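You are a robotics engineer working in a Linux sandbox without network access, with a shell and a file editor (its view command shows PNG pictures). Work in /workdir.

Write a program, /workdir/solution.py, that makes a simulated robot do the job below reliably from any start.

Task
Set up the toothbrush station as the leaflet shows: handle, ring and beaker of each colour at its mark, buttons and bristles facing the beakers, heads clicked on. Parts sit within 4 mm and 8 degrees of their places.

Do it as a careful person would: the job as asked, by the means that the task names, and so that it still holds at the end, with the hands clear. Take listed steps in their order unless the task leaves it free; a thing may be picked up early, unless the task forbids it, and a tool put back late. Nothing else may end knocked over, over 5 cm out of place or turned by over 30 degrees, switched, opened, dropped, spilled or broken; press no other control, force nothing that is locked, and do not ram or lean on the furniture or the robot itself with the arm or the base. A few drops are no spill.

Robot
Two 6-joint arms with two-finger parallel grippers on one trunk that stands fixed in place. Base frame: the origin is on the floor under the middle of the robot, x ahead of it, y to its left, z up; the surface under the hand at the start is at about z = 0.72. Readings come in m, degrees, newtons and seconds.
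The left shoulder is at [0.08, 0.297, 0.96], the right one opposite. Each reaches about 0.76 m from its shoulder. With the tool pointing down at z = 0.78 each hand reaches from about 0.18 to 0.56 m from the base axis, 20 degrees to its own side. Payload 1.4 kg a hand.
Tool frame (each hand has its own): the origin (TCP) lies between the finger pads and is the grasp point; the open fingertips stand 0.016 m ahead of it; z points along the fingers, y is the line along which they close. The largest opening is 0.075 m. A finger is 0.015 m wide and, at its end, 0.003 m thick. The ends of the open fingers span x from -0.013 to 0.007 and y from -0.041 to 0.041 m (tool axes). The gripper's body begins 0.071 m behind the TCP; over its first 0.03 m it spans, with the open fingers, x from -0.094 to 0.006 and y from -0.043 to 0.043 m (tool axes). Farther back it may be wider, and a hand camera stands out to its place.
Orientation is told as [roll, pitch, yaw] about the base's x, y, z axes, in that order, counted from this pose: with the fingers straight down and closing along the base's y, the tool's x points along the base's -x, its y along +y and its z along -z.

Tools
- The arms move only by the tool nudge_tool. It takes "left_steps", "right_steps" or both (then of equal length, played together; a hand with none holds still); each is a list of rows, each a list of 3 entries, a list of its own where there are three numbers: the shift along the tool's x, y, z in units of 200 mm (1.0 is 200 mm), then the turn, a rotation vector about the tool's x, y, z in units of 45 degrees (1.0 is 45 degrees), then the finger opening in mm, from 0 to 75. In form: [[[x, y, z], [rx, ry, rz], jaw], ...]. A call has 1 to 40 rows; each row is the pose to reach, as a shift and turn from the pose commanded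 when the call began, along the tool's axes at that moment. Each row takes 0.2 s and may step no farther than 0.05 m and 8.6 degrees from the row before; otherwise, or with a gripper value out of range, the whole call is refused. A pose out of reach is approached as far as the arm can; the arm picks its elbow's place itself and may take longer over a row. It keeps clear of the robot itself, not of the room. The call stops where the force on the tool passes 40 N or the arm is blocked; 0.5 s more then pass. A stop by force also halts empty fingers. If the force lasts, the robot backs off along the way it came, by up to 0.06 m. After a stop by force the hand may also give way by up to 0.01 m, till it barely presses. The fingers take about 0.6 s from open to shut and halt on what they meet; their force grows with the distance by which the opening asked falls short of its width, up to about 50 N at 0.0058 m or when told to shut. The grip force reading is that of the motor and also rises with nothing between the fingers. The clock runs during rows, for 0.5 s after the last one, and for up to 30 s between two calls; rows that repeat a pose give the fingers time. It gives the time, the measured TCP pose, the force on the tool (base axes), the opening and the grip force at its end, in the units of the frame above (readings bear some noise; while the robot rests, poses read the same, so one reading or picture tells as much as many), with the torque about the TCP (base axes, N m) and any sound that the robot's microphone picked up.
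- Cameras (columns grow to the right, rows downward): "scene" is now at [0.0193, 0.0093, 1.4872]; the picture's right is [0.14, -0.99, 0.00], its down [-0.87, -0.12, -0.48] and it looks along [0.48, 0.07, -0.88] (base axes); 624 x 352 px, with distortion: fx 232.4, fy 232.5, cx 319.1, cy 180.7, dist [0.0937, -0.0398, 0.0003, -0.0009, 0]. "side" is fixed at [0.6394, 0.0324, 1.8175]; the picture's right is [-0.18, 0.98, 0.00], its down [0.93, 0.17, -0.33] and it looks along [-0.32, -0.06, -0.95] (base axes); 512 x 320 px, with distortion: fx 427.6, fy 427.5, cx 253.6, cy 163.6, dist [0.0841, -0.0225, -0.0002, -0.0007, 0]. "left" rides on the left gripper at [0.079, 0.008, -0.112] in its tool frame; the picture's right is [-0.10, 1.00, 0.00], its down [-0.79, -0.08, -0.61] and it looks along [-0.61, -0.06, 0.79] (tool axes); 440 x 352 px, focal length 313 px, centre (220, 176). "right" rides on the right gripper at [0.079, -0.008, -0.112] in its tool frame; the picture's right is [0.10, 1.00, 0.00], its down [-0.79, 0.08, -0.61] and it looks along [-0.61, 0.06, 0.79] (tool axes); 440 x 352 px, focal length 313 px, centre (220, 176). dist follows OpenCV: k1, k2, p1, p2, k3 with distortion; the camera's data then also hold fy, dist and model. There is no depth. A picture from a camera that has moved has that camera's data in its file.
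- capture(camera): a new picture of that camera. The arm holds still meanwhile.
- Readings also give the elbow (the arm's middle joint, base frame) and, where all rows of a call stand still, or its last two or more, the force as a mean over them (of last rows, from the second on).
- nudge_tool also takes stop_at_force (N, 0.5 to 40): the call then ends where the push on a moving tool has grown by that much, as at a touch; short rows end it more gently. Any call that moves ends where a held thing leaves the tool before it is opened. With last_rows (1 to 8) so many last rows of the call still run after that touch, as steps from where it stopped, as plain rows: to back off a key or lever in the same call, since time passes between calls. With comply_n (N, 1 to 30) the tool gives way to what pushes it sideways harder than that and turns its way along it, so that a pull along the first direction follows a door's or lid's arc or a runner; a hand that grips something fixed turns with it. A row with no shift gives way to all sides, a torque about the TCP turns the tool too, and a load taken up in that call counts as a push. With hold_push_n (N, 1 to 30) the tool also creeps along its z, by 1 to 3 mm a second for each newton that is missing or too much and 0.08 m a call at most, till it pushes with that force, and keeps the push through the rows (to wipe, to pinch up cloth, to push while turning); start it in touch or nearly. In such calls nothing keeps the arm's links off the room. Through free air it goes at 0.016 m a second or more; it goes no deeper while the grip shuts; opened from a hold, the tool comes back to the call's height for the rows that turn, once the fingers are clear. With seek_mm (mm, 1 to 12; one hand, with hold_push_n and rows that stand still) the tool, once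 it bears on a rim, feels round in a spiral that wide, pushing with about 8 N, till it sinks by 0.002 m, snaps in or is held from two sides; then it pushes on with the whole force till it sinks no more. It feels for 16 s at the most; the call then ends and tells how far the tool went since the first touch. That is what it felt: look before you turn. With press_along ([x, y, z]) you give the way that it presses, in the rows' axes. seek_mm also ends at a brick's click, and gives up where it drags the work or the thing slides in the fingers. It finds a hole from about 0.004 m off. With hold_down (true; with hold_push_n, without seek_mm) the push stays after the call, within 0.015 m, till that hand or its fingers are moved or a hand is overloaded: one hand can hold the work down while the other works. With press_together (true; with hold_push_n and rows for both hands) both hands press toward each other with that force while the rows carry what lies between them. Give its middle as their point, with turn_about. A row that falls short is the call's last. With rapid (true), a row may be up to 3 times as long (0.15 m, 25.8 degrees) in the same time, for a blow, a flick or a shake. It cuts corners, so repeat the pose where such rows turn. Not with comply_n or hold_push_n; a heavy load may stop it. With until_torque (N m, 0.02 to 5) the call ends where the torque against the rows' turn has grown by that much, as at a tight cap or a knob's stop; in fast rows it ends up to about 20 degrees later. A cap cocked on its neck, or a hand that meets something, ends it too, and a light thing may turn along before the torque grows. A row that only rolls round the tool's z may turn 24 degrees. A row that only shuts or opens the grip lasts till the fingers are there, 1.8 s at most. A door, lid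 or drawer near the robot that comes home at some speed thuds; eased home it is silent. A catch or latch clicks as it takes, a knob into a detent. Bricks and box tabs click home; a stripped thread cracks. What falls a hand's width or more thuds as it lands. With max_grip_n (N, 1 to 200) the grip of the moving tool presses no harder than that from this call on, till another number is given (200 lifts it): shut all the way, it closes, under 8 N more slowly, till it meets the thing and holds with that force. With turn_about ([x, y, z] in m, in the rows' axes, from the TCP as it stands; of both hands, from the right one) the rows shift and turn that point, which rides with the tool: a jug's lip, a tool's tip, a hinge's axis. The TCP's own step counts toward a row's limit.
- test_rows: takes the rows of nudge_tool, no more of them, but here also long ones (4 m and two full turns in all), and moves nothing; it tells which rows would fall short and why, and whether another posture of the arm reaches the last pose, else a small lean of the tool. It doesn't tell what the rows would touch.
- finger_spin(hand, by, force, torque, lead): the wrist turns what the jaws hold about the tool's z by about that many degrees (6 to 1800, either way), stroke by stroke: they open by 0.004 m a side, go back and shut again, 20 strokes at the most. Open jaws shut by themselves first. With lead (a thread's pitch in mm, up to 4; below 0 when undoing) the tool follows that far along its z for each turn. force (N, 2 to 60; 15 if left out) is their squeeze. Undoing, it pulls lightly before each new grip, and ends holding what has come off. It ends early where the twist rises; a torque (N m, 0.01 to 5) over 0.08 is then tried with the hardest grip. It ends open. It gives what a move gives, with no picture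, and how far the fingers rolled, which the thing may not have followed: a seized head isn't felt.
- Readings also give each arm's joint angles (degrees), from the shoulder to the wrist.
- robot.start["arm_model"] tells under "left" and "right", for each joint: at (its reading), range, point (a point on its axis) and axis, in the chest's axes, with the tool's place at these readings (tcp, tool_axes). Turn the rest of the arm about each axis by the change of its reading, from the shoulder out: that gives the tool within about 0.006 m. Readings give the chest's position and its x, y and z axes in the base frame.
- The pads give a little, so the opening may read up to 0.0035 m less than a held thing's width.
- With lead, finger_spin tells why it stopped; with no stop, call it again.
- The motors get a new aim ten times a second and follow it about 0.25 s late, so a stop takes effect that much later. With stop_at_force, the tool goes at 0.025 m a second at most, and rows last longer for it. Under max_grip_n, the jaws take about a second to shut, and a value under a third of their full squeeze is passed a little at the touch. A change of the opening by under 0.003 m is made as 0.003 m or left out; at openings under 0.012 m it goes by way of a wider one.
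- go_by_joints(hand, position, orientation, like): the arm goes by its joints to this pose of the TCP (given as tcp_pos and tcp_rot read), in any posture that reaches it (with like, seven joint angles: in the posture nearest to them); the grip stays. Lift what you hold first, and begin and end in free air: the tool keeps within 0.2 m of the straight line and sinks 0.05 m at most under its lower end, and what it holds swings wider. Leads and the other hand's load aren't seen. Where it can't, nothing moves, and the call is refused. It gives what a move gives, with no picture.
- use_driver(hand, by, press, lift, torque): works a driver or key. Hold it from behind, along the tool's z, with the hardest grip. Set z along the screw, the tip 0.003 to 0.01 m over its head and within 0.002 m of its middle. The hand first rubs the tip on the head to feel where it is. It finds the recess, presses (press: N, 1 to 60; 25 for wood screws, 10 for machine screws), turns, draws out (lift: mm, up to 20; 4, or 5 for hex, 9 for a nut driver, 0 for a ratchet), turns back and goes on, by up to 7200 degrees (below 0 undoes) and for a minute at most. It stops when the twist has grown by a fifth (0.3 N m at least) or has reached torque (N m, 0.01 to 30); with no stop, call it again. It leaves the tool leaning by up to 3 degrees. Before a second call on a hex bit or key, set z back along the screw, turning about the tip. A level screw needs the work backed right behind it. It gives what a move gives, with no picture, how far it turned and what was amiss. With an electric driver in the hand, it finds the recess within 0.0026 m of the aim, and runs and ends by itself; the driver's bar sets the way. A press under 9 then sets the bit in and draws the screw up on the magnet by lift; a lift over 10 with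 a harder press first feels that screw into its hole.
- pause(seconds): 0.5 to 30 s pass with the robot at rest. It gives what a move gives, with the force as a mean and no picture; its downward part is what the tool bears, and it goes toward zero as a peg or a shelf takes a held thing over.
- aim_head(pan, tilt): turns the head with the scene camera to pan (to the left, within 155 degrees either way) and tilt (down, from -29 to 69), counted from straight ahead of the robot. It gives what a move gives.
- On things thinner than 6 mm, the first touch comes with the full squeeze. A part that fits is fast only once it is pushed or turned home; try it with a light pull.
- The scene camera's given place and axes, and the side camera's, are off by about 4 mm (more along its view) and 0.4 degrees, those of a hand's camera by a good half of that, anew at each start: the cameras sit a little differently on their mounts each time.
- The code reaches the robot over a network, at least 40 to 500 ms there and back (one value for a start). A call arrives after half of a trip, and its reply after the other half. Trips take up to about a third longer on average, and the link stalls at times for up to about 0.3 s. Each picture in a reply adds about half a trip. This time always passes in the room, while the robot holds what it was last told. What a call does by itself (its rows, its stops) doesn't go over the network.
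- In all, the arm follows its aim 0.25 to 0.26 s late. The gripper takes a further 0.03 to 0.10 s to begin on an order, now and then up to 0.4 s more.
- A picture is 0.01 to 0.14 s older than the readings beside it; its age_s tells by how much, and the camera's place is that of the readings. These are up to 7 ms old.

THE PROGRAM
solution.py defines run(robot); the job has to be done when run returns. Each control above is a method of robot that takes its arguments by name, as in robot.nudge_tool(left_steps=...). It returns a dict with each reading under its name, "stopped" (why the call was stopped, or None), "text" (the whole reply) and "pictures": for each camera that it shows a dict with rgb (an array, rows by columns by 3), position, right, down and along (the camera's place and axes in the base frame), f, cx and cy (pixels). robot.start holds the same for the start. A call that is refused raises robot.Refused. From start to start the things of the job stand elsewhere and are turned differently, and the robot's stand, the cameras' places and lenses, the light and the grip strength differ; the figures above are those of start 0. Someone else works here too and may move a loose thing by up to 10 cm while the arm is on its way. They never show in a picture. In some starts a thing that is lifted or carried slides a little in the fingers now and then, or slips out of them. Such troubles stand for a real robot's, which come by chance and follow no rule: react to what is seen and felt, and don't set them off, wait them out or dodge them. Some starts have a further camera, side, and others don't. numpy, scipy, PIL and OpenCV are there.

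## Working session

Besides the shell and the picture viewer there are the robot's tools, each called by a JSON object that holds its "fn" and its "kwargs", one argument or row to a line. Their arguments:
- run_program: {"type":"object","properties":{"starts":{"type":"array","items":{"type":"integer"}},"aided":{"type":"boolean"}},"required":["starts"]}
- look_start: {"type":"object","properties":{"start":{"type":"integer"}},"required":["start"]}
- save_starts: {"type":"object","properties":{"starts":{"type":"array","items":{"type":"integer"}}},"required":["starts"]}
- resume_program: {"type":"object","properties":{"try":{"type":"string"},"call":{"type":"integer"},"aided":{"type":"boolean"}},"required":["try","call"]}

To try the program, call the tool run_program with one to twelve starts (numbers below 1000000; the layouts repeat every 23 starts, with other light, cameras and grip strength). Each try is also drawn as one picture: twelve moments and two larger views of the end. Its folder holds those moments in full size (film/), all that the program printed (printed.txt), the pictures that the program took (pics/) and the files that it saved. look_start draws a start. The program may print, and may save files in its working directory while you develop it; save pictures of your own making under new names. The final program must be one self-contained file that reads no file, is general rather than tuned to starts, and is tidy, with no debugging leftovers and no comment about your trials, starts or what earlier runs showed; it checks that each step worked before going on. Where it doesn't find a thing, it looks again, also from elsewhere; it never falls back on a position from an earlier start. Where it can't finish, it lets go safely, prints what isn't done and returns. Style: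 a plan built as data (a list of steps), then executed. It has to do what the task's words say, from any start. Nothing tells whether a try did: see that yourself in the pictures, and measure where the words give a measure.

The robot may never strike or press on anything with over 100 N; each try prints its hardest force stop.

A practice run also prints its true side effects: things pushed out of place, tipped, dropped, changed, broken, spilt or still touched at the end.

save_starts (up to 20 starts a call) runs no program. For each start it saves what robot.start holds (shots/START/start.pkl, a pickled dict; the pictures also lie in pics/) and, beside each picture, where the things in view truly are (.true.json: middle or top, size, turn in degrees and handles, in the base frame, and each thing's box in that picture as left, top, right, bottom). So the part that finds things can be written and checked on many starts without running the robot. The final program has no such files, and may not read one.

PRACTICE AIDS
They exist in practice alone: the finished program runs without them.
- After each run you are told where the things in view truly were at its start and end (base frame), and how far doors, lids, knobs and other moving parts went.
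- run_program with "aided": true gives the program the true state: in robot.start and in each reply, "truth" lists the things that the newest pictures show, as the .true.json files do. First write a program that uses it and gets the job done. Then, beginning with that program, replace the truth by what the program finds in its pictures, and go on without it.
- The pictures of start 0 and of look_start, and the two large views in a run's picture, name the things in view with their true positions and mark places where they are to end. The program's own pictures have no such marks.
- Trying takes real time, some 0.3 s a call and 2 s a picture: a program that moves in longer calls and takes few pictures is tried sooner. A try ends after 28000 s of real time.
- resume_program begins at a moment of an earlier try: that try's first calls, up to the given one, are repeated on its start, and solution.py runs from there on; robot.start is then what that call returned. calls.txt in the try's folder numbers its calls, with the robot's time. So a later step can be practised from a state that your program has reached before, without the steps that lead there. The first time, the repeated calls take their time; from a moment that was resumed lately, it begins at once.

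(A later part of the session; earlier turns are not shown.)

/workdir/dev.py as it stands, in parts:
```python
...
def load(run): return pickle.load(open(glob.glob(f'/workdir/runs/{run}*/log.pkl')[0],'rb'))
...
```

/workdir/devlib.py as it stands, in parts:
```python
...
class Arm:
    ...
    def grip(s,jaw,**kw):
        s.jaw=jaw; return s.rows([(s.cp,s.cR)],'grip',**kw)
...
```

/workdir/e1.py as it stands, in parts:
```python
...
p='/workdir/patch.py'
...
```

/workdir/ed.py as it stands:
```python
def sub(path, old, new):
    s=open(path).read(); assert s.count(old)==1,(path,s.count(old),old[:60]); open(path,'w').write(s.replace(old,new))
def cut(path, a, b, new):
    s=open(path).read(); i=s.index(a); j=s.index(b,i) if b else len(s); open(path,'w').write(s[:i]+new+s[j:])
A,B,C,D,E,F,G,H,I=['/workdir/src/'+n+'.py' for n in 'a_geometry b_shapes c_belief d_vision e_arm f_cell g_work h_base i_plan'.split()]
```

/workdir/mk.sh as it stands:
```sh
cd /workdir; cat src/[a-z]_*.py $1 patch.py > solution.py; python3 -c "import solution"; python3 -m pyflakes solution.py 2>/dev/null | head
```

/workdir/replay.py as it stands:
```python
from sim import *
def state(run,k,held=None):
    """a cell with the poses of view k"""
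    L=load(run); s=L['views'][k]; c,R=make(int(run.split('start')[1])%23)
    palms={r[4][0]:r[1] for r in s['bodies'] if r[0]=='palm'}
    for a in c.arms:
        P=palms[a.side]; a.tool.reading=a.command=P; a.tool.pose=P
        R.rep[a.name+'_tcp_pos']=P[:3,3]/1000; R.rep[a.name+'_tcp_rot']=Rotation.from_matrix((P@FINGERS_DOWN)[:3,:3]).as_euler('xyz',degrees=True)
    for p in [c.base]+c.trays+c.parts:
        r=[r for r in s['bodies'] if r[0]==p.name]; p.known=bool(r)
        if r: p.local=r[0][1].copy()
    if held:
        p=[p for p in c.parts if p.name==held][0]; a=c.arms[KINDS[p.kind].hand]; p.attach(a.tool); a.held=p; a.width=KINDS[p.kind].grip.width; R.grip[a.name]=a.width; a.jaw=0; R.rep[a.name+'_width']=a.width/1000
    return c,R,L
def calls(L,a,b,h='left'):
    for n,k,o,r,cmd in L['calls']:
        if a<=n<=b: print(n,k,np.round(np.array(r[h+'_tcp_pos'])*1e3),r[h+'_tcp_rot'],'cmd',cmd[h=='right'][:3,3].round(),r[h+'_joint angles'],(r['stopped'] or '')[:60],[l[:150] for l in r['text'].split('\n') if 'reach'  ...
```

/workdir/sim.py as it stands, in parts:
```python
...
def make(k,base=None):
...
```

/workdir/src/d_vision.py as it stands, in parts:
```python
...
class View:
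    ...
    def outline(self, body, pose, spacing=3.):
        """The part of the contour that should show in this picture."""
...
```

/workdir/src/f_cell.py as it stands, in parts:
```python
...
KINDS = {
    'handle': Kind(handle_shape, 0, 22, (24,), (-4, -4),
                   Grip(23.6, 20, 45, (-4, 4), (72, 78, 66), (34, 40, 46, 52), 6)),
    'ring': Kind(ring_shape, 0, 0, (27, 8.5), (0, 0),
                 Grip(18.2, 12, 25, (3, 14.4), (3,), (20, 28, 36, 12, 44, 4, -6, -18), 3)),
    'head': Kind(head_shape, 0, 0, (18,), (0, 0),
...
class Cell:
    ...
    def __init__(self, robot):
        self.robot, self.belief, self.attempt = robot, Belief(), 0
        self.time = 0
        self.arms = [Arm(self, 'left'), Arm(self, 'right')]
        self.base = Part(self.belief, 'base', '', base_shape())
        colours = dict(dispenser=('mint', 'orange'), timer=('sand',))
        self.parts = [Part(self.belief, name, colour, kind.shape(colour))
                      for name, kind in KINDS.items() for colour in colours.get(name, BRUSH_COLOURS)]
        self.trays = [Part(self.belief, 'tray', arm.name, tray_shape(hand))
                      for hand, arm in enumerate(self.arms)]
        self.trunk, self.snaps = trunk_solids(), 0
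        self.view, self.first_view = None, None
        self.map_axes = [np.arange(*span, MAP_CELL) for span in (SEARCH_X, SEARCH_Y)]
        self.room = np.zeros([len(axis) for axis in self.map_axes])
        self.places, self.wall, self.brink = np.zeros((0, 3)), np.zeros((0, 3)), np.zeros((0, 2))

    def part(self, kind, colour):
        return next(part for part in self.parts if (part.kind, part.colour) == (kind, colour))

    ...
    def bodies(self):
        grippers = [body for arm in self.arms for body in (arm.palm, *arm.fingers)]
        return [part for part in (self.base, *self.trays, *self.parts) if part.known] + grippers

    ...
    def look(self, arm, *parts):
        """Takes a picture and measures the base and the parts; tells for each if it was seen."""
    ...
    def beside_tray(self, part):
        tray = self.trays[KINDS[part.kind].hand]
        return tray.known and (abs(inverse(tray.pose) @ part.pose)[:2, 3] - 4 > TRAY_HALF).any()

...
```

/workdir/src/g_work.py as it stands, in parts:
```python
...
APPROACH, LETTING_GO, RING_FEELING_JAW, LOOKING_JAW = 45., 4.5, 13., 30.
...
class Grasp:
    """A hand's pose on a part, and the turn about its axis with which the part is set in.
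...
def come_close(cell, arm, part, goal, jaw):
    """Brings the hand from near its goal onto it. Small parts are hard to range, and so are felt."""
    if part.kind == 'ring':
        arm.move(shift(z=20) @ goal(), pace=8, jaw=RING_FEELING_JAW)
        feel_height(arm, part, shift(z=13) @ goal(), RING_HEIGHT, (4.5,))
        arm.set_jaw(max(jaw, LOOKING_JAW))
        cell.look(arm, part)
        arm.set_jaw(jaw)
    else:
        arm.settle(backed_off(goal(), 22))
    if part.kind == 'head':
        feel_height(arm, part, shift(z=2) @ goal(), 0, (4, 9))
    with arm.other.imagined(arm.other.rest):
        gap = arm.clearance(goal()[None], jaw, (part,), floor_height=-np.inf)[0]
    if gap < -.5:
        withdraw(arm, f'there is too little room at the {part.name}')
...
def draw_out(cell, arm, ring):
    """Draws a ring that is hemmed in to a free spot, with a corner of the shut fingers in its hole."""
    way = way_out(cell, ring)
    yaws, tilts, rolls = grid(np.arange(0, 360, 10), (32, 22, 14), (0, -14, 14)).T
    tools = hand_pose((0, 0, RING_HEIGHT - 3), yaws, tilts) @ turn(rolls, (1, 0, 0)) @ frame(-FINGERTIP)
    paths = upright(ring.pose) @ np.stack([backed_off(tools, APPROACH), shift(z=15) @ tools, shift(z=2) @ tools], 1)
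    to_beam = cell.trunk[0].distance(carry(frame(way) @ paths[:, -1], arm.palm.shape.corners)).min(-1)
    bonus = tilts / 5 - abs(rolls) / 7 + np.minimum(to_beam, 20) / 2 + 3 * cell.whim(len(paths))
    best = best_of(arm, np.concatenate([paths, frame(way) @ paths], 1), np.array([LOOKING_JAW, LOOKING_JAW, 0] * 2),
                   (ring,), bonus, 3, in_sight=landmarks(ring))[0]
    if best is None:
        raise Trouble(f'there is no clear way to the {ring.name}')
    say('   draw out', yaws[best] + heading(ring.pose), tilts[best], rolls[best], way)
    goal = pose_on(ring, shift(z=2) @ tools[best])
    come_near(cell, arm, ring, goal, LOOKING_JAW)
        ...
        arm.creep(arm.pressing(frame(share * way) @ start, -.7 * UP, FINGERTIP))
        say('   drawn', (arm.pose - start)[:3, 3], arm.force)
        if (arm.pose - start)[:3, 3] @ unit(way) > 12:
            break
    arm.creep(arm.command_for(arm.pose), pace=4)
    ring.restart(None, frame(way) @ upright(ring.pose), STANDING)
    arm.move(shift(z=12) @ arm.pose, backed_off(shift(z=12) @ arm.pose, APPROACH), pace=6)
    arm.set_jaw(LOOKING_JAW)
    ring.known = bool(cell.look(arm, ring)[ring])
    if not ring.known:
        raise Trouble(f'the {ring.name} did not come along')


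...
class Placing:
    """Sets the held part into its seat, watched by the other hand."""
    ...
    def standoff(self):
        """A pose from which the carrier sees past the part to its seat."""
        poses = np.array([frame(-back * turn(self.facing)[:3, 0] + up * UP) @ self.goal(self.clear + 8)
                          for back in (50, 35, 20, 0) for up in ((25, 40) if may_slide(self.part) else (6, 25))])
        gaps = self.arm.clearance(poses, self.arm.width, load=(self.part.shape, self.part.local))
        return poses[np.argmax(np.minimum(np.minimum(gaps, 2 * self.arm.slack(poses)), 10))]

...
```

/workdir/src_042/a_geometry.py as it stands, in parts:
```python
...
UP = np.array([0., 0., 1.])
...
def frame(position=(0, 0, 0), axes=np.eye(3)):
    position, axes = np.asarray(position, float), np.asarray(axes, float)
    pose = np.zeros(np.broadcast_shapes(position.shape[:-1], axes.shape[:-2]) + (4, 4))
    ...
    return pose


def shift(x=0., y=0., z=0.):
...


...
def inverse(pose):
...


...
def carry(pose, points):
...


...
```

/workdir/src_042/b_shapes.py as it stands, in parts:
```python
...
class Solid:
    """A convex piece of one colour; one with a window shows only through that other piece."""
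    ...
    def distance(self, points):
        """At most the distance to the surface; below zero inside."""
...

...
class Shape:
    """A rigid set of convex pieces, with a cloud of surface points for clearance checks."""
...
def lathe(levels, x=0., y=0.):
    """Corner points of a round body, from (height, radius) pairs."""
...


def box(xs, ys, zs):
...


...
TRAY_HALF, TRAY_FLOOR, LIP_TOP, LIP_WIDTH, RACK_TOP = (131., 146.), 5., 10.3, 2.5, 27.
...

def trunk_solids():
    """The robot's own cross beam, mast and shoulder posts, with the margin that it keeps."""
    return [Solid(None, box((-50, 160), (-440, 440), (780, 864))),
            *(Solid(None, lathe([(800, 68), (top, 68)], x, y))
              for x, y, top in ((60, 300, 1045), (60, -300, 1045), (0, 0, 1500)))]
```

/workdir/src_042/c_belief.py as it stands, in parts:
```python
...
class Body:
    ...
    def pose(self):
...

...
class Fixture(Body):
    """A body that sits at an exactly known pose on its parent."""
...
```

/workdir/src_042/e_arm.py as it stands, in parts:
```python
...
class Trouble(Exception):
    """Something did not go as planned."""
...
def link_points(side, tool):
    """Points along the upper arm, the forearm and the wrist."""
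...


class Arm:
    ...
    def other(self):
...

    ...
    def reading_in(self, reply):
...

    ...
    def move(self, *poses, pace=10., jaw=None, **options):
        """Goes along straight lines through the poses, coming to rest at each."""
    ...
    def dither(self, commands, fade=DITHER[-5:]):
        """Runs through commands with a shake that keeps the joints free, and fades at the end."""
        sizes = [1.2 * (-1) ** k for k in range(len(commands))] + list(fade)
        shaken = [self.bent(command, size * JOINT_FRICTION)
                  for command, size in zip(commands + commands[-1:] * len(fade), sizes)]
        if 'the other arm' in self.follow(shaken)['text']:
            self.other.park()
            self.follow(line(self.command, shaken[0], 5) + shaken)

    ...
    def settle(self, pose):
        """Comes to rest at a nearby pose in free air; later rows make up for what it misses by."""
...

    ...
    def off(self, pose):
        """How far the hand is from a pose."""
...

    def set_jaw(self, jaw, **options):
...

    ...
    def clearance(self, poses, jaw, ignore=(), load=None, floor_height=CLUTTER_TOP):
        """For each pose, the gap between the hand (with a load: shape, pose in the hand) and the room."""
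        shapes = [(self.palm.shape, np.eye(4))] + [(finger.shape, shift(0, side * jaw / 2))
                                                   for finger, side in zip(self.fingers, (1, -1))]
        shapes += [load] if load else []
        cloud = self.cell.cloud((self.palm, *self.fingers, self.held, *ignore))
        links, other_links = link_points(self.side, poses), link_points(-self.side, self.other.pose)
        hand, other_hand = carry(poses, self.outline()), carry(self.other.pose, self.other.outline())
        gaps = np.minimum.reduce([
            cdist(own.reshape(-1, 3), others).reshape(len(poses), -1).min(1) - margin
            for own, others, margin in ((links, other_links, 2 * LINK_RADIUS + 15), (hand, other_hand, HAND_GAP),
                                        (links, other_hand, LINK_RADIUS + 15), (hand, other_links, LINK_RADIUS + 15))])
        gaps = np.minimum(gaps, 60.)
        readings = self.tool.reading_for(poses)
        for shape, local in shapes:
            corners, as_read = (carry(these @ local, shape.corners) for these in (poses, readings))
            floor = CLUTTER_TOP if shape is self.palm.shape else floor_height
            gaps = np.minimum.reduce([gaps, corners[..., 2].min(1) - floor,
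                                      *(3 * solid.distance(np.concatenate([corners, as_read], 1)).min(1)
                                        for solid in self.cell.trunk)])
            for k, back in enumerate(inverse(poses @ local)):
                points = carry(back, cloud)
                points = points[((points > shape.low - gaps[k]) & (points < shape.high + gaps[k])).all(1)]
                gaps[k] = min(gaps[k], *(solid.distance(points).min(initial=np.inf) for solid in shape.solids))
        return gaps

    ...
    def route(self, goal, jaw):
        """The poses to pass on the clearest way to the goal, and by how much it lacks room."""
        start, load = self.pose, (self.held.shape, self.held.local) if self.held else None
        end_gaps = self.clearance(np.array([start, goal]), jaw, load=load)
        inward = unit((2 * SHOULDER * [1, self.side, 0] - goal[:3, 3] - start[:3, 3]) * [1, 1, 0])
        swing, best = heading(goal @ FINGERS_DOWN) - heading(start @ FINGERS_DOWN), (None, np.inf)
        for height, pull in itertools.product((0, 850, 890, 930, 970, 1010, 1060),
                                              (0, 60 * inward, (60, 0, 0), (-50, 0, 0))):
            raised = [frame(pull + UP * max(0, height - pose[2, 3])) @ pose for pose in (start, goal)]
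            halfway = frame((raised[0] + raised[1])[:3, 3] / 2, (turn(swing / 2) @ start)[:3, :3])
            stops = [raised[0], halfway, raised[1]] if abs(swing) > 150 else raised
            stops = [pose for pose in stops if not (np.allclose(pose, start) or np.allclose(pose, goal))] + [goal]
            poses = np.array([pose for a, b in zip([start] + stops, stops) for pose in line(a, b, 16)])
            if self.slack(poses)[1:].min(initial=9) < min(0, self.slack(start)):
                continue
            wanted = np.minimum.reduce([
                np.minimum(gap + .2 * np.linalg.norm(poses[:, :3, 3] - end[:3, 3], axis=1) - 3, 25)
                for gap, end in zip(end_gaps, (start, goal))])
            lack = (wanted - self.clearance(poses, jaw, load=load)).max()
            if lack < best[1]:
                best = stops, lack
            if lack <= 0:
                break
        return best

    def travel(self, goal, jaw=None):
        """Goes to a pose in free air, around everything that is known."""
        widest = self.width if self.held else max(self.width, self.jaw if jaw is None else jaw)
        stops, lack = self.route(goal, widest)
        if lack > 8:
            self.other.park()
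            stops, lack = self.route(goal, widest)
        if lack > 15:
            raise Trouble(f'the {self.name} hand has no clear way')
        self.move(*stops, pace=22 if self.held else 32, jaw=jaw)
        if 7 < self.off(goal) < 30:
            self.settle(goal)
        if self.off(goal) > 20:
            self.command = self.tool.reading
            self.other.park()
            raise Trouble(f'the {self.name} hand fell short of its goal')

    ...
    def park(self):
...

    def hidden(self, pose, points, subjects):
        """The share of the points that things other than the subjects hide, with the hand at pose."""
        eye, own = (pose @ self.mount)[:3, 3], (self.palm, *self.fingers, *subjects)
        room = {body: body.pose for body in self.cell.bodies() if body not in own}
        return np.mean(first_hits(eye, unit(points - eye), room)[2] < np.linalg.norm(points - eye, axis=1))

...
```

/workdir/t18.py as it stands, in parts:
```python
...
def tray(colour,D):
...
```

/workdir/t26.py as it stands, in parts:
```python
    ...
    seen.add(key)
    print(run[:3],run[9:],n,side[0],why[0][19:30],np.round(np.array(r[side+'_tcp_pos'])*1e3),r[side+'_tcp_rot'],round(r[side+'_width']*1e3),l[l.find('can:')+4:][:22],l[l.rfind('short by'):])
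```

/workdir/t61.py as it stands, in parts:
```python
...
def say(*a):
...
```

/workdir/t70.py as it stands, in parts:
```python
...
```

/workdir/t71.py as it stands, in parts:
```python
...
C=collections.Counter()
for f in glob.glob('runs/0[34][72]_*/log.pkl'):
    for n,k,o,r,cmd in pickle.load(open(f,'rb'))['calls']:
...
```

```bash
cd /workdir && cat > t72.py <<'EOF'
from replay import *
c,R=make(3)
for f in sorted(glob.glob('runs/0[34][72]_*/log.pkl')):
    last=None
    for n,k,o,r,cmd in pickle.load(open(f,'rb'))['calls']:
        for l in r['text'].split('\n'):
            if 'the other arm' in l and 'reach' in l:
                P=[a.reading_in(r) for a in c.arms]
                if last is not None and np.allclose(P[0],last[0],atol=3) and np.allclose(P[1],last[1],atol=3): continue
                last=P
                Ls=[link_points(a.side,p) for a,p in zip(c.arms,P)]; Hs=[carry(p,a.outline()) for a,p in zip(c.arms,P)]
                d=cdist(*Hs); i,j=np.unravel_index(d.argmin(),d.shape)
                print(f[14:17],n,l[0],l[l.index('short by')+9:][:6],'hh %.0f ll %.0f lh %.0f hl %.0f'%(d.min(),cdist(*Ls).min(),cdist(Ls[0],Hs[1]).min(),cdist(Hs[0],Ls[1]).min()),c.arms[0].outline()[i].round(),c.arms[1].outline()[j].round(), round(np.linalg.norm((P[0]-P[1])[:3,3])))
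EOF
python3 t72.py
```

```text
317 500 l 0.007  hh 59 ll 222 lh 119 hl 188 [  6. -61. -52.] [-16.  41.   4.] 154
400 613 l 0.01 m hh 83 ll 236 lh 201 hl 118 [-72. -61. -66.] [ -47.   34. -186.] 199
403 583 r 0.004  hh 78 ll 237 lh 199 hl 115 [-72. -61. -66.] [ -70.   22. -196.] 220
409 436 r 0.004  hh 61 ll 152 lh 56 hl 217 [ -77.    7. -200.] [ 2. 37. 14.] 302
414 393 l 0.009  hh 65 ll 222 lh 119 hl 185 [  6. -61. -52.] [-5. 37. 15.] 162
415 376 l 0.011  hh 80 ll 230 lh 121 hl 195 [  6. -61. -52.] [-5. 37. 15.] 178
415 378 r 0.004  hh 86 ll 233 lh 123 hl 196 [  6. -61. -52.] [-5. 37. 15.] 184
415 383 l 0.004  hh 74 ll 226 lh 125 hl 194 [  6. -61. -52.] [-5. 37. 15.] 169
415 389 r 0.021  hh 87 ll 231 lh 121 hl 193 [ -34.  -33. -180.] [-61.  61. -51.] 195
415 396 l 0.005  hh 81 ll 223 lh 114 hl 190 [ -41.  -34. -190.] [-61.  61. -51.] 204
415 435 l 0.008  hh 68 ll 196 lh 124 hl 176 [ -1. -61. -52.] [-16.  41.   4.] 165
415 472 l 0.007  hh 66 ll 222 lh 124 hl 189 [-21. -61. -58.] [-16.  41.   4.] 162
416 369 l 0.012  hh 76 ll 229 lh 127 hl 194 [  6. -61. -52.] [-5. 37. 15.] 175
420 490 r 0.012  hh 59 ll 232 lh 112 hl 191 [-21. -61. -58.] [-5. 37. 15.] 155
428 470 l 0.01 m hh 76 ll 228 lh 120 hl 191 [-21. -61. -58.] [-5. 37. 15.] 173
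428 535 l 0.006  hh 74 ll 224 lh 124 hl 192 [-21. -61. -58.] [-16.  41.   4.] 172
428 649 r 0.004  hh 78 ll 237 lh 197 hl 116 [-39. -41. -24.] [ -84.   48. -101.] 205
432 501 l 0.004  hh 79 ll 222 lh 112 hl 189 [ -60.  -30. -162.] [-61.  61. -51.] 205
```

```bash
cd /workdir && cat > t73.py <<'EOF'
from replay import *
c,R=make(3); ev=[]; free=[]
for f in sorted(glob.glob('runs/0[34][72]_*/log.pkl')+glob.glob('runs/028*/log.pkl')):
    last=None
    for n,k,o,r,cmd in pickle.load(open(f,'rb'))['calls']:
        P=[a.reading_in(r) for a in c.arms]
        if np.linalg.norm((P[0]-P[1])[:3,3])>260: continue
        if last is not None and np.allclose(P[0],last[0],atol=3) and np.allclose(P[1],last[1],atol=3): continue
        last=P; (ev if 'the other arm' in r['text'] else free).append(P)
ev,free=np.array(ev),np.array(free); print(len(ev),len(free))
def gap(Ps,x0,z0,x1,z1):
    seg=np.linspace((x0,0,z0),(x1,0,z1),15)
    return np.array([cdist(carry(P[0],seg),carry(P[1],seg)).min() for P in Ps])
res=[]
for x0,z0,x1,z1 in itertools.product((0,-20,-40),(0,-20,-40,-60,-90),(0,-20,-44),(-120,-160,-200,-240)):
    g=gap(ev,x0,z0,x1,z1); h=gap(free[::3],x0,z0,x1,z1); t=np.quantile(g,.85)
    res.append((np.mean(h<t),np.std(g),x0,z0,x1,z1,t))
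for r in sorted(res)[:5]: print(np.round(r,2))
b=sorted(res)[0][2:6]; print(np.sort(gap(ev,*b)).round()); print(np.quantile(gap(free,*b),[0,.01,.05,.1,.25,.5]).round())
hh=lambda Ps:np.array([cdist(carry(P[0],c.arms[0].outline()),carry(P[1],c.arms[1].outline())).min() for P in Ps])
print(np.sort(hh(ev)).round(),np.quantile(hh(free),[0,.01,.05,.1,.25,.5]).round())
EOF
python3 t73.py
```

```text
26 5235
[   0.72    4.44  -20.    -90.    -44.   -160.    198.72]
[   0.72    4.04    0.    -90.    -20.   -160.    214.03]
[   0.73    4.82    0.    -90.    -44.   -160.    212.54]
[   0.73    4.39    0.    -90.    -44.   -240.    213.81]
[   0.73    4.77    0.    -90.    -44.   -200.    213.02]
[184. 189. 189. 189. 189. 190. 190. 193. 194. 195. 195. 196. 197. 197. 198. 198. 198. 198. 198. 198. 199. 199. 199. 199. 201. 201.]
[154. 172. 178. 182. 187. 192.]
[52. 59. 59. 62. 64. 65. 66. 66. 67. 68. 74. 74. 76. 76. 78. 78. 78. 79. 80. 81. 82. 82. 83. 84. 86. 87.] [21. 43. 54. 58. 66. 74.]
```

```bash
cd /workdir && cat > /tmp/e.py <<'EOF'
from ed import *
sub(E, """        for height, pull in itertools.product((0, 850, 890, 930, 970, 1010, 1060),
                                              (0, 60 * inward, (60, 0, 0), (-50, 0, 0))):
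            raised = [frame(pull + UP * max(0, height - pose[2, 3])) @ pose for pose in (start, goal)]
""", """        for dip, height, pull in itertools.product((0, -120), (0, 850, 890, 930, 970, 1010, 1060),
                                                   (0, 60 * inward, (60, 0, 0), (-50, 0, 0))):
            if dip and best[1] <= 15:
                break
            raised = [frame(pull + UP * max(dip, height - pose[2, 3])) @ pose for pose in (start, goal)]
""")
sub(E, '''        """Goes to a pose in free air, around everything that is known."""
        widest = self.width if self.held else max(self.width, self.jaw if jaw is None else jaw)
        stops, lack = self.route(goal, widest)
        if lack > 8:
            self.other.park()
            stops, lack = self.route(goal, widest)
        if lack > 15:
            raise Trouble(f'the {self.name} hand has no clear way')
        self.move(*stops, pace=22 if self.held else 32, jaw=jaw)
''', '''        """Goes to a pose in free air, around everything that is known; close by the robot, slowly."""
        widest = self.width if self.held else max(self.width, self.jaw if jaw is None else jaw)
        for pace in (22 if self.held else 32, 6):
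            stops, lack = self.route(goal, widest)
            if lack > 8:
                self.other.park()
                stops, lack = self.route(goal, widest)
            if lack > 15:
                raise Trouble(f'the {self.name} hand has no clear way')
            if 'would meet' not in self.move(*stops, pace=pace, jaw=jaw)['text'] or self.off(goal) < 20:
                break
''')
sub(E, """        room = {body: body.pose for body in self.cell.bodies() if body not in own}
""", """        room = {body: body.pose for body in (self.cell.trunk, *self.cell.bodies()) if body not in own}
""")
sub(E, "for solid in self.cell.trunk)])", "for solid in self.cell.trunk.shape.solids)])")
sub(F, "self.trunk, self.snaps = trunk_solids(), 0", "self.trunk, self.snaps = Fixture(self.belief, None, np.eye(4), trunk_shape(), 'trunk'), 0")
sub(B, '''def trunk_solids():''', '''def trunk_shape():''')
sub(B, '''    return [Solid(None, box((-50, 160), (-440, 440), (780, 864))),
            *(Solid(None, lathe([(800, 68), (top, 68)], x, y))
              for x, y, top in ((60, 300, 1045), (60, -300, 1045), (0, 0, 1500)))]''', '''    return Shape([Solid(None, box((-50, 160), (-440, 440), (780, 864))),
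                  *(Solid(None, lathe([(800, 68), (top, 68)], x, y))
                    for x, y, top in ((60, 300, 1045), (60, -300, 1045), (0, 0, 1500)))], grain=50.)''')
sub(G, "to_beam = cell.trunk[0].distance(", "to_beam = cell.trunk.shape.solids[0].distance(")
sub(G, """    ring.known = bool(cell.look(arm, ring)[ring])
    if not ring.known:
        raise Trouble(f'the {ring.name} did not come along')
""", """    cell.look(arm, cell.trays[0], ring)
""")
sub(G, """        arm.set_jaw(max(jaw, LOOKING_JAW))
        cell.look(arm, part)
""", """        arm.set_jaw(max(jaw, LOOKING_JAW))
        cell.look(arm, *cell.trays[:cell.beside_tray(part)], part)
""")
EOF
python3 /tmp/e.py; grep -n "trunk" src/*.py | cut -c1-140; sed -n 1,58p src/b_shapes.py; sh mk.sh; python3 t70.py | sed -n 11p
```

```text
src/b_shapes.py:181:def trunk_shape():
src/e_arm.py:210:                                        for solid in self.cell.trunk.shape.solids)])
src/e_arm.py:277:        room = {body: body.pose for body in (self.cell.trunk, *self.cell.bodies()) if body not in own}
src/f_cell.py:72:        self.trunk, self.snaps = Fixture(self.belief, None, np.eye(4), trunk_shape(), 'trunk'), 0
src/g_work.py:193:    to_beam = cell.trunk.shape.solids[0].distance(carry(frame(way) @ paths[:, -1], arm.palm.shape.corners)).min(-1)
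src/h_base.py:37:        gaps = cell.trunk[0].distance(carry(tools, arm.palm.shape.corners[::3])).min(-1)
# ---------------------------------------------------------------------------- shapes

class Solid:
    """A convex piece of one colour; one with a window shows only through that other piece."""

    def __init__(self, colour, points, window=None):
        self.colour, self.window = colour, window
        self.points = points = np.asarray(points, float)
        hull = ConvexHull(points)
        self.planes = np.unique(hull.equations.round(5), axis=0)
        self.low, self.high = points.min(0), points.max(0)
        self.centre = (self.low + self.high) / 2
        self.radius = np.linalg.norm(points - self.centre, axis=1).max()
        self.inner = points.mean(0)
        face, corner = np.nonzero(hull.neighbors > np.arange(len(hull.neighbors))[:, None])
        normals = hull.equations[np.c_[face, hull.neighbors[face, corner]], :3]
        ends = points[hull.simplices[face[:, None], (corner[:, None] + [1, 2]) % 3]]
        sharp = dot(normals[:, 0], normals[:, 1]) < .9999
        self.edges, self.edge_normals = ends[sharp], normals[sharp]

    def distance(self, points):
        """At most the distance to the surface; below zero inside."""
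        return (points @ self.planes[:, :3].T + self.planes[:, 3]).max(-1)

    def entry(self, eye, rays):
        """How far along each ray the piece begins; infinite where the ray misses it."""
        slopes = rays @ self.planes[:, :3].T
        crossings = -(self.planes[:, :3] @ eye + self.planes[:, 3]) / (slopes + 1e-12)
        enter = np.where(slopes < 0, crossings, -np.inf).max(1)
        leave = np.where(slopes < 0, np.inf, crossings).min(1)
        return np.where((enter < leave) & (enter > 0), enter, np.inf)


def spread_along(edges, counts):
    """Evenly spaced points on line segments, and the segment of each."""
    owner = np.repeat(np.arange(len(edges)), counts)
    share = (np.arange(len(owner)) - (np.cumsum(counts) - counts)[owner] + .5) / counts[owner]
    return edges[owner, 0] + share[:, None] * (edges[owner, 1] - edges[owner, 0]), owner


class Shape:
    """A rigid set of convex pieces, with a cloud of surface points for clearance checks."""

    def __init__(self, solids, grain=5.):
        self.solids = solids
        edges = np.concatenate([solid.edges for solid in solids])
        lengths = np.linalg.norm(edges[:, 1] - edges[:, 0], axis=1)
        cloud = np.r_[edges[:, 0], spread_along(edges, np.ceil(lengths / 3).astype(int))[0]]
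        self.cloud = cloud[np.unique(np.round(cloud / grain), axis=0, return_index=True)[1]]
        self.corners = np.concatenate([solid.points for solid in solids])
        self.low, self.high = self.corners.min(0), self.corners.max(0)
        self.centre = (self.low + self.high) / 2


def lathe(levels, x=0., y=0.):
    """Corner points of a round body, from (height, radius) pairs."""
    angles = (np.arange(32) + .5) * np.pi / 16
    return np.array([(x + r * np.cos(a), y + r * np.sin(a), z) for z, r in levels for a in angles])
[ 322.54  390.01 1013.28] -59.881921839872795 [423.72  26.   924.48] 69.95802295595529 0.529521920245827 19.226619709399642 25.40210628492008 [60.   10.12]
```

```bash
cd /workdir && sed -i 's/cell.trunk\[0\].distance(carry(tools/cell.trunk.shape.solids[0].distance(carry(tools/' src/h_base.py && cat > t70.py <<'EOF'
from replay import *
c,R,L=state('042_start409',133,'blue ring'); a=c.arms[0]
a.grasp=Grasp(a.held,3,-18,389.85); a.grasp.twist=-230
P=Placing(c,a); g=P.standoff(); print(a.route(g,18)[1]); a.other.park(); s,l=a.route(g,18); print(l,[p[:3,3] for p in s])
EOF
python3 t70.py; python3 t61.py; cat src/h_base.py | sed -n 1,145p
```

```text
25.40210628492008
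3.9093533039870856 [array([264.97, 406.92, 893.28]), array([366.16,  42.91, 850.  ]), array([423.72,  26.  , 924.48])]
   draw out -86.0 22.0 14.0 [-14.   0.   0.]
# ---------------------------------------------------------------------------- moving the base

BASE_WEIGHT = 12.
BASE_RIM = np.r_[grid(np.linspace(-1, 1, 13), (-1, 1), (0,)),
                 grid((-1, 1), np.linspace(-1, 1, 5), (0,))] * np.r_[BASE_HALF, 0]

BLOCK_DEPTH = BASE_HALF[1] - BLOCK_FRONT

BaseGrip = collections.namedtuple('BaseGrip', 'local width lift borne point')
BaseGrip.__doc__ = """The hand lifts the base by lift or else draws it, and bears a share of its weight at a point."""
BASE_GRIPS = (
    [BaseGrip(hand_pose((0, POCKET_Y, 35), yaw, tilt), BLOCK_DEPTH, 12, 1., (0, 8, 14))
     for tilt in (10, 0, 22, -12, 34) for yaw in (0, 180)]
    + [BaseGrip(hand_pose((x, POCKET_Y, 22), yaw, tilt) @ frame(-FINGERTIP), BLOCK_DEPTH, 0, .3, (x, 20, 14))
       for x in (-60, 60, -120, 120) for tilt in (15, 35, 55) for yaw in (0, 180)]
    + [BaseGrip(hand_pose((x, RECESS_Y, SEAT_Z), yaw, tilt) @ frame(-FINGERTIP), 24, 0, -.2, (0, 8, 14))
       for x in (0, -74, 74) for tilt in (20, 35, 50) for yaw in (90, 270)])


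def on_table(places):
    """Poses of the base from rows of x, y and heading."""
    return shift(places[..., 0], places[..., 1], TABLE) @ turn(places[..., 2])


def comfort(cell, poses):
    """For poses of the base, how far the arms stay from their limits; far off they are softer."""
    worst = np.full(len(poses), 20.)
    for part in cell.parts:
        if abs(MARK_X[part.colour]) < 50:
            continue
        kind, (holder, seat) = KINDS[part.kind], holder_of(cell, part)
        seat = seat if holder is cell.base else holder_of(cell, holder)[1] @ seat
        yaws = (90,) if part.kind in ('handle', 'dispenser') else (70, 90, 110)
        tools = np.array([Grasp(part, kind.grip.heights[0], tilt, yaw).local
                          for tilt in kind.grip.tilts[:4] for yaw in yaws])
        tools, arm = poses[:, None] @ seat @ shift(z=kind.rims[0]) @ tools, cell.arms[kind.hand]
        gaps = cell.trunk.shape.solids[0].distance(carry(tools, arm.palm.shape.corners[::3])).min(-1)
        worst = np.minimum(worst, np.minimum(joint_slack(arm.side, tools), gaps / 2).max(1))
    return worst - 12 * ramp(poses[:, 0, 3], 460, 560) - abs(wrap(heading(poses) + 90)) / 2


def base_route(cell):
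    """Poses that lead the base to where both arms reach all seats; none if it is there already."""
    start = np.r_[cell.base.pose[:2, 3], heading(cell.base.pose)]

    def room(places):
        return cell.room_at(carry(on_table(places), BASE_RIM)).min(-1)

    goals = grid(np.arange(340, 570, 10), np.arange(-180, 181, 10), np.arange(-125, -54, 5))
    brink = np.median(cell.brink[:, 0])
    goals = goals[(room(goals) > 9) & (carry(on_table(goals), BASE_RIM)[..., 0].min(-1) > brink + 10)]
    ease = comfort(cell, on_table(np.r_[goals, [start]]))
    if ease[-1] >= min(ease.max() - 3, 12):
        return []
    goal = goals[np.argmax(ease[:-1] + np.minimum(room(goals), 25) / 8
                           - np.linalg.norm(goals[:, :2] - start[:2], axis=1) / 200)]
    best = None, np.inf
    short = wrap(goal[2] - start[2])
    for swing in (short, short - 360 * np.sign(short)):
        end = np.r_[goal[:2], start[2] + swing]
        for via in [None, *grid(np.arange(max(330, brink + 80), 510, 15), goal[1] + np.arange(-45, 46, 5))]:
            keys = np.array([start, end] if via is None else
                            [start, np.r_[via, start[2]], np.r_[via, end[2]], end])
            along = np.r_[0, np.cumsum(np.linalg.norm(np.diff(keys, axis=0) * [1, 1, 2], axis=1))]
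            steps = np.linspace(0, along[-1], int(along[-1] / 6) + 2)
            places = np.stack([np.interp(steps, along, column) for column in keys.T], 1)
            wanted = np.minimum(room(start) + steps / 5, 9)
            cost = along[-1] + 40 * (wanted - room(places)).max(initial=0) + places[:, 0].mean() / 2
            if cost < best[1]:
                best = on_table(places), cost
    return best[0]


def choose_base_grip(cell, route):
    """The arm and the grip that take the base farthest along a route, and how far that is."""
    best = None, 1
    for arm, (rank, grip) in itertools.product(cell.arms, enumerate(BASE_GRIPS)):
        tools = np.r_[[backed_off(route[0] @ grip.local, APPROACH)], shift(z=grip.lift) @ route @ grip.local]
        slack = arm.slack(tools)
        count = np.argmin(np.r_[slack, 0] > 6) - 1
        merit = count * (1 if grip.lift else .2) + min(slack[:count + 2].min(), 25) / 10 - rank / 20
        if arm.held or count < 3 or merit < best[1]:
            continue
        with arm.other.imagined(arm.other.rest):
            gaps = arm.clearance(tools[:count + 1:2], grip.width + 26, (cell.base,), floor_height=-np.inf)
        if gaps.min() > 8:
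            best = (arm, grip, count), merit
    if best[0] is None:
        raise Trouble('there is no clear grip on the base')
    return best[0]


def lead_base(arm, base, grip, route):
    """Leads the gripped base along a route, and sets it down at the end."""
    base.attach(arm.tool)
    arm.held, arm.grasp = base, grip
    hand, point = inverse(base.local), carry(base.local, np.array([grip.point], float))[0]
    raised = [arm.pressing(shift(z=grip.lift) @ pose @ hand, grip.borne * BASE_WEIGHT * UP, point) for pose in route]
    arm.follow(line(arm.command, raised[0], 5) + raised[1:] + raised[-1:] * 2)
    say('   carried', base.pose[:3, 3], heading(base.pose), lean(base.pose), arm.width)
    lag = frame((route[-1] - base.pose)[:3, 3] * [1, 1, 0])
    arm.creep(arm.command_for(lag @ route[-1] @ hand), pace=3)
    arm.creep(arm.command_for(shift(z=TABLE - base.pose[2, 3]) @ upright(base.pose) @ hand), pace=3)
    say('   set', base.pose[:3, 3], heading(base.pose), lean(base.pose))
    arm.held = None
    base.restart(None, shift(*base.pose[:2, 3], TABLE) @ turn(heading(base.pose)), spread(sigmas(.7, 3, 6, 2)))


def move_base(cell, route):
    """Carries the base by its block, or draws it by a wall, along as much of a route as it can."""
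    base = cell.base
    arm, grip, count = choose_base_grip(cell, route)
    say('   base grip', arm.name, grip.width, [k for k, g in enumerate(BASE_GRIPS) if g is grip], count, len(route), route[count - 1][:2, 3], heading(route[count - 1]))
    arm.other.park()
    arm.travel(backed_off(base.pose @ grip.local, APPROACH), grip.width + 26)
    if not cell.look(arm)[base] or np.linalg.norm(base.pose[:3, 3] - route[0][:3, 3]) > 15:
        base.known = False
        raise Trouble('the base is no longer where it was')
    arm.move(backed_off(base.pose @ grip.local, 25), pace=8)
    for _ in range(2):
        arm.settle(base.pose @ grip.local)
    arm.set_jaw(0, max_grip_n=200)
    say('   width', arm.width)
    if abs(arm.width - grip.width) < 5:
        try:
            lead_base(arm, base, grip, route[:count])
        except Trouble as slip:
            withdraw(arm, str(slip))
    arm.set_jaw(grip.width + 20)
    arm.move(backed_off(arm.pose, APPROACH + 25), pace=8)
    if not cell.measure_base(arm, (0,)):
        base.known = False
        raise Trouble('the base is not where it was set down')


def arrange_base(cell):
    """Turns the base to face the robot, within easy reach of both arms."""
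    for _ in range(8):
        route = base_route(cell)
        if not len(route):
            return
        move_base(cell, route)
    raise Trouble('the base does not come within reach')

Traceback (most recent call last):
  File "/workdir/t61.py", line 20, in <module>
    try: pick(c,arm,part); place(c,arm,part); break
         ~~~~^^^^^^^^^^^^
  File "<string>", line 1812, in pick
  File "<string>", line 1798, in set_free
  File "<string>", line 1680, in draw_out
  File "<string>", line 1626, in come_close
TypeError: slice indices must be integers or None or have an __index__ method
```

```bash
cd /workdir && cat > /tmp/e.py <<'EOF'
from ed import *
sub(F, "return tray.known and (abs(inverse(tray.pose) @ part.pose)[:2, 3] - 4 > TRAY_HALF).any()", "return tray.known and any(abs(inverse(tray.pose) @ part.pose)[:2, 3] - 4 > TRAY_HALF)")
sub(E, "raised = [frame(pull + UP * max(dip, height - pose[2, 3])) @ pose for pose in (start, goal)]", "raised = [frame(pull + UP * max(least, height - pose[2, 3])) @ pose\n                      for pose, least in ((start, dip), (goal, 0))]")
EOF
python3 /tmp/e.py; python3 t70.py; python3 t61.py | grep -v 'draw out'
cat > exp43.py <<'EOF'


_take_hold = take_hold
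INDUCE = {'blue handle': (32, False), 'pink handle': (14, True), 'green handle': (18, False), 'mint dispenser': (9, False),
          'blue beaker': (18, False), 'pink beaker': (15, True), 'sand timer': (5, False)}
def take_hold(cell, arm, part, grasp):
    _take_hold(cell, arm, part, grasp)
    if part.name in INDUCE:
        d, shown = INDUCE.pop(part.name)
        arm.held = None
        arm.set_jaw(grasp.width + 8)
        arm.settle(shift(z=d) @ arm.pose)
        arm.set_jaw(0, max_grip_n=KINDS[part.kind].grip.squeeze)
        arm.held = part
        say('   induced', d, shown, arm.width)
        if not shown:
            def once(*a, **k):
                del cell.look
                return {}
            cell.look = once
EOF
sh mk.sh exp43.py
```

```text
72.56445725660993
-5.354413805935216 [array([322.54, 390.01, 893.28]), array([423.72,  26.  , 924.48])]
0 ['NOGRASP', 'NOGRASP', 'bring t-18 y436>166'] 10
1 ['NOGRASP', 'NOGRASP', 'bring t-6 y436>156'] 13
2 ['NOGRASP', 'NOGRASP', 'bring t-18 y426>166'] 12
3 ['NOGRASP', 'NOGRASP', 'bring t-18 y426>166'] 12
4 ['NOGRASP', 'NOGRASP', 'bring t-18 y426>166'] 10
5 ['NOGRASP', 'NOGRASP', 'bring t-18 y426>166'] 11
```

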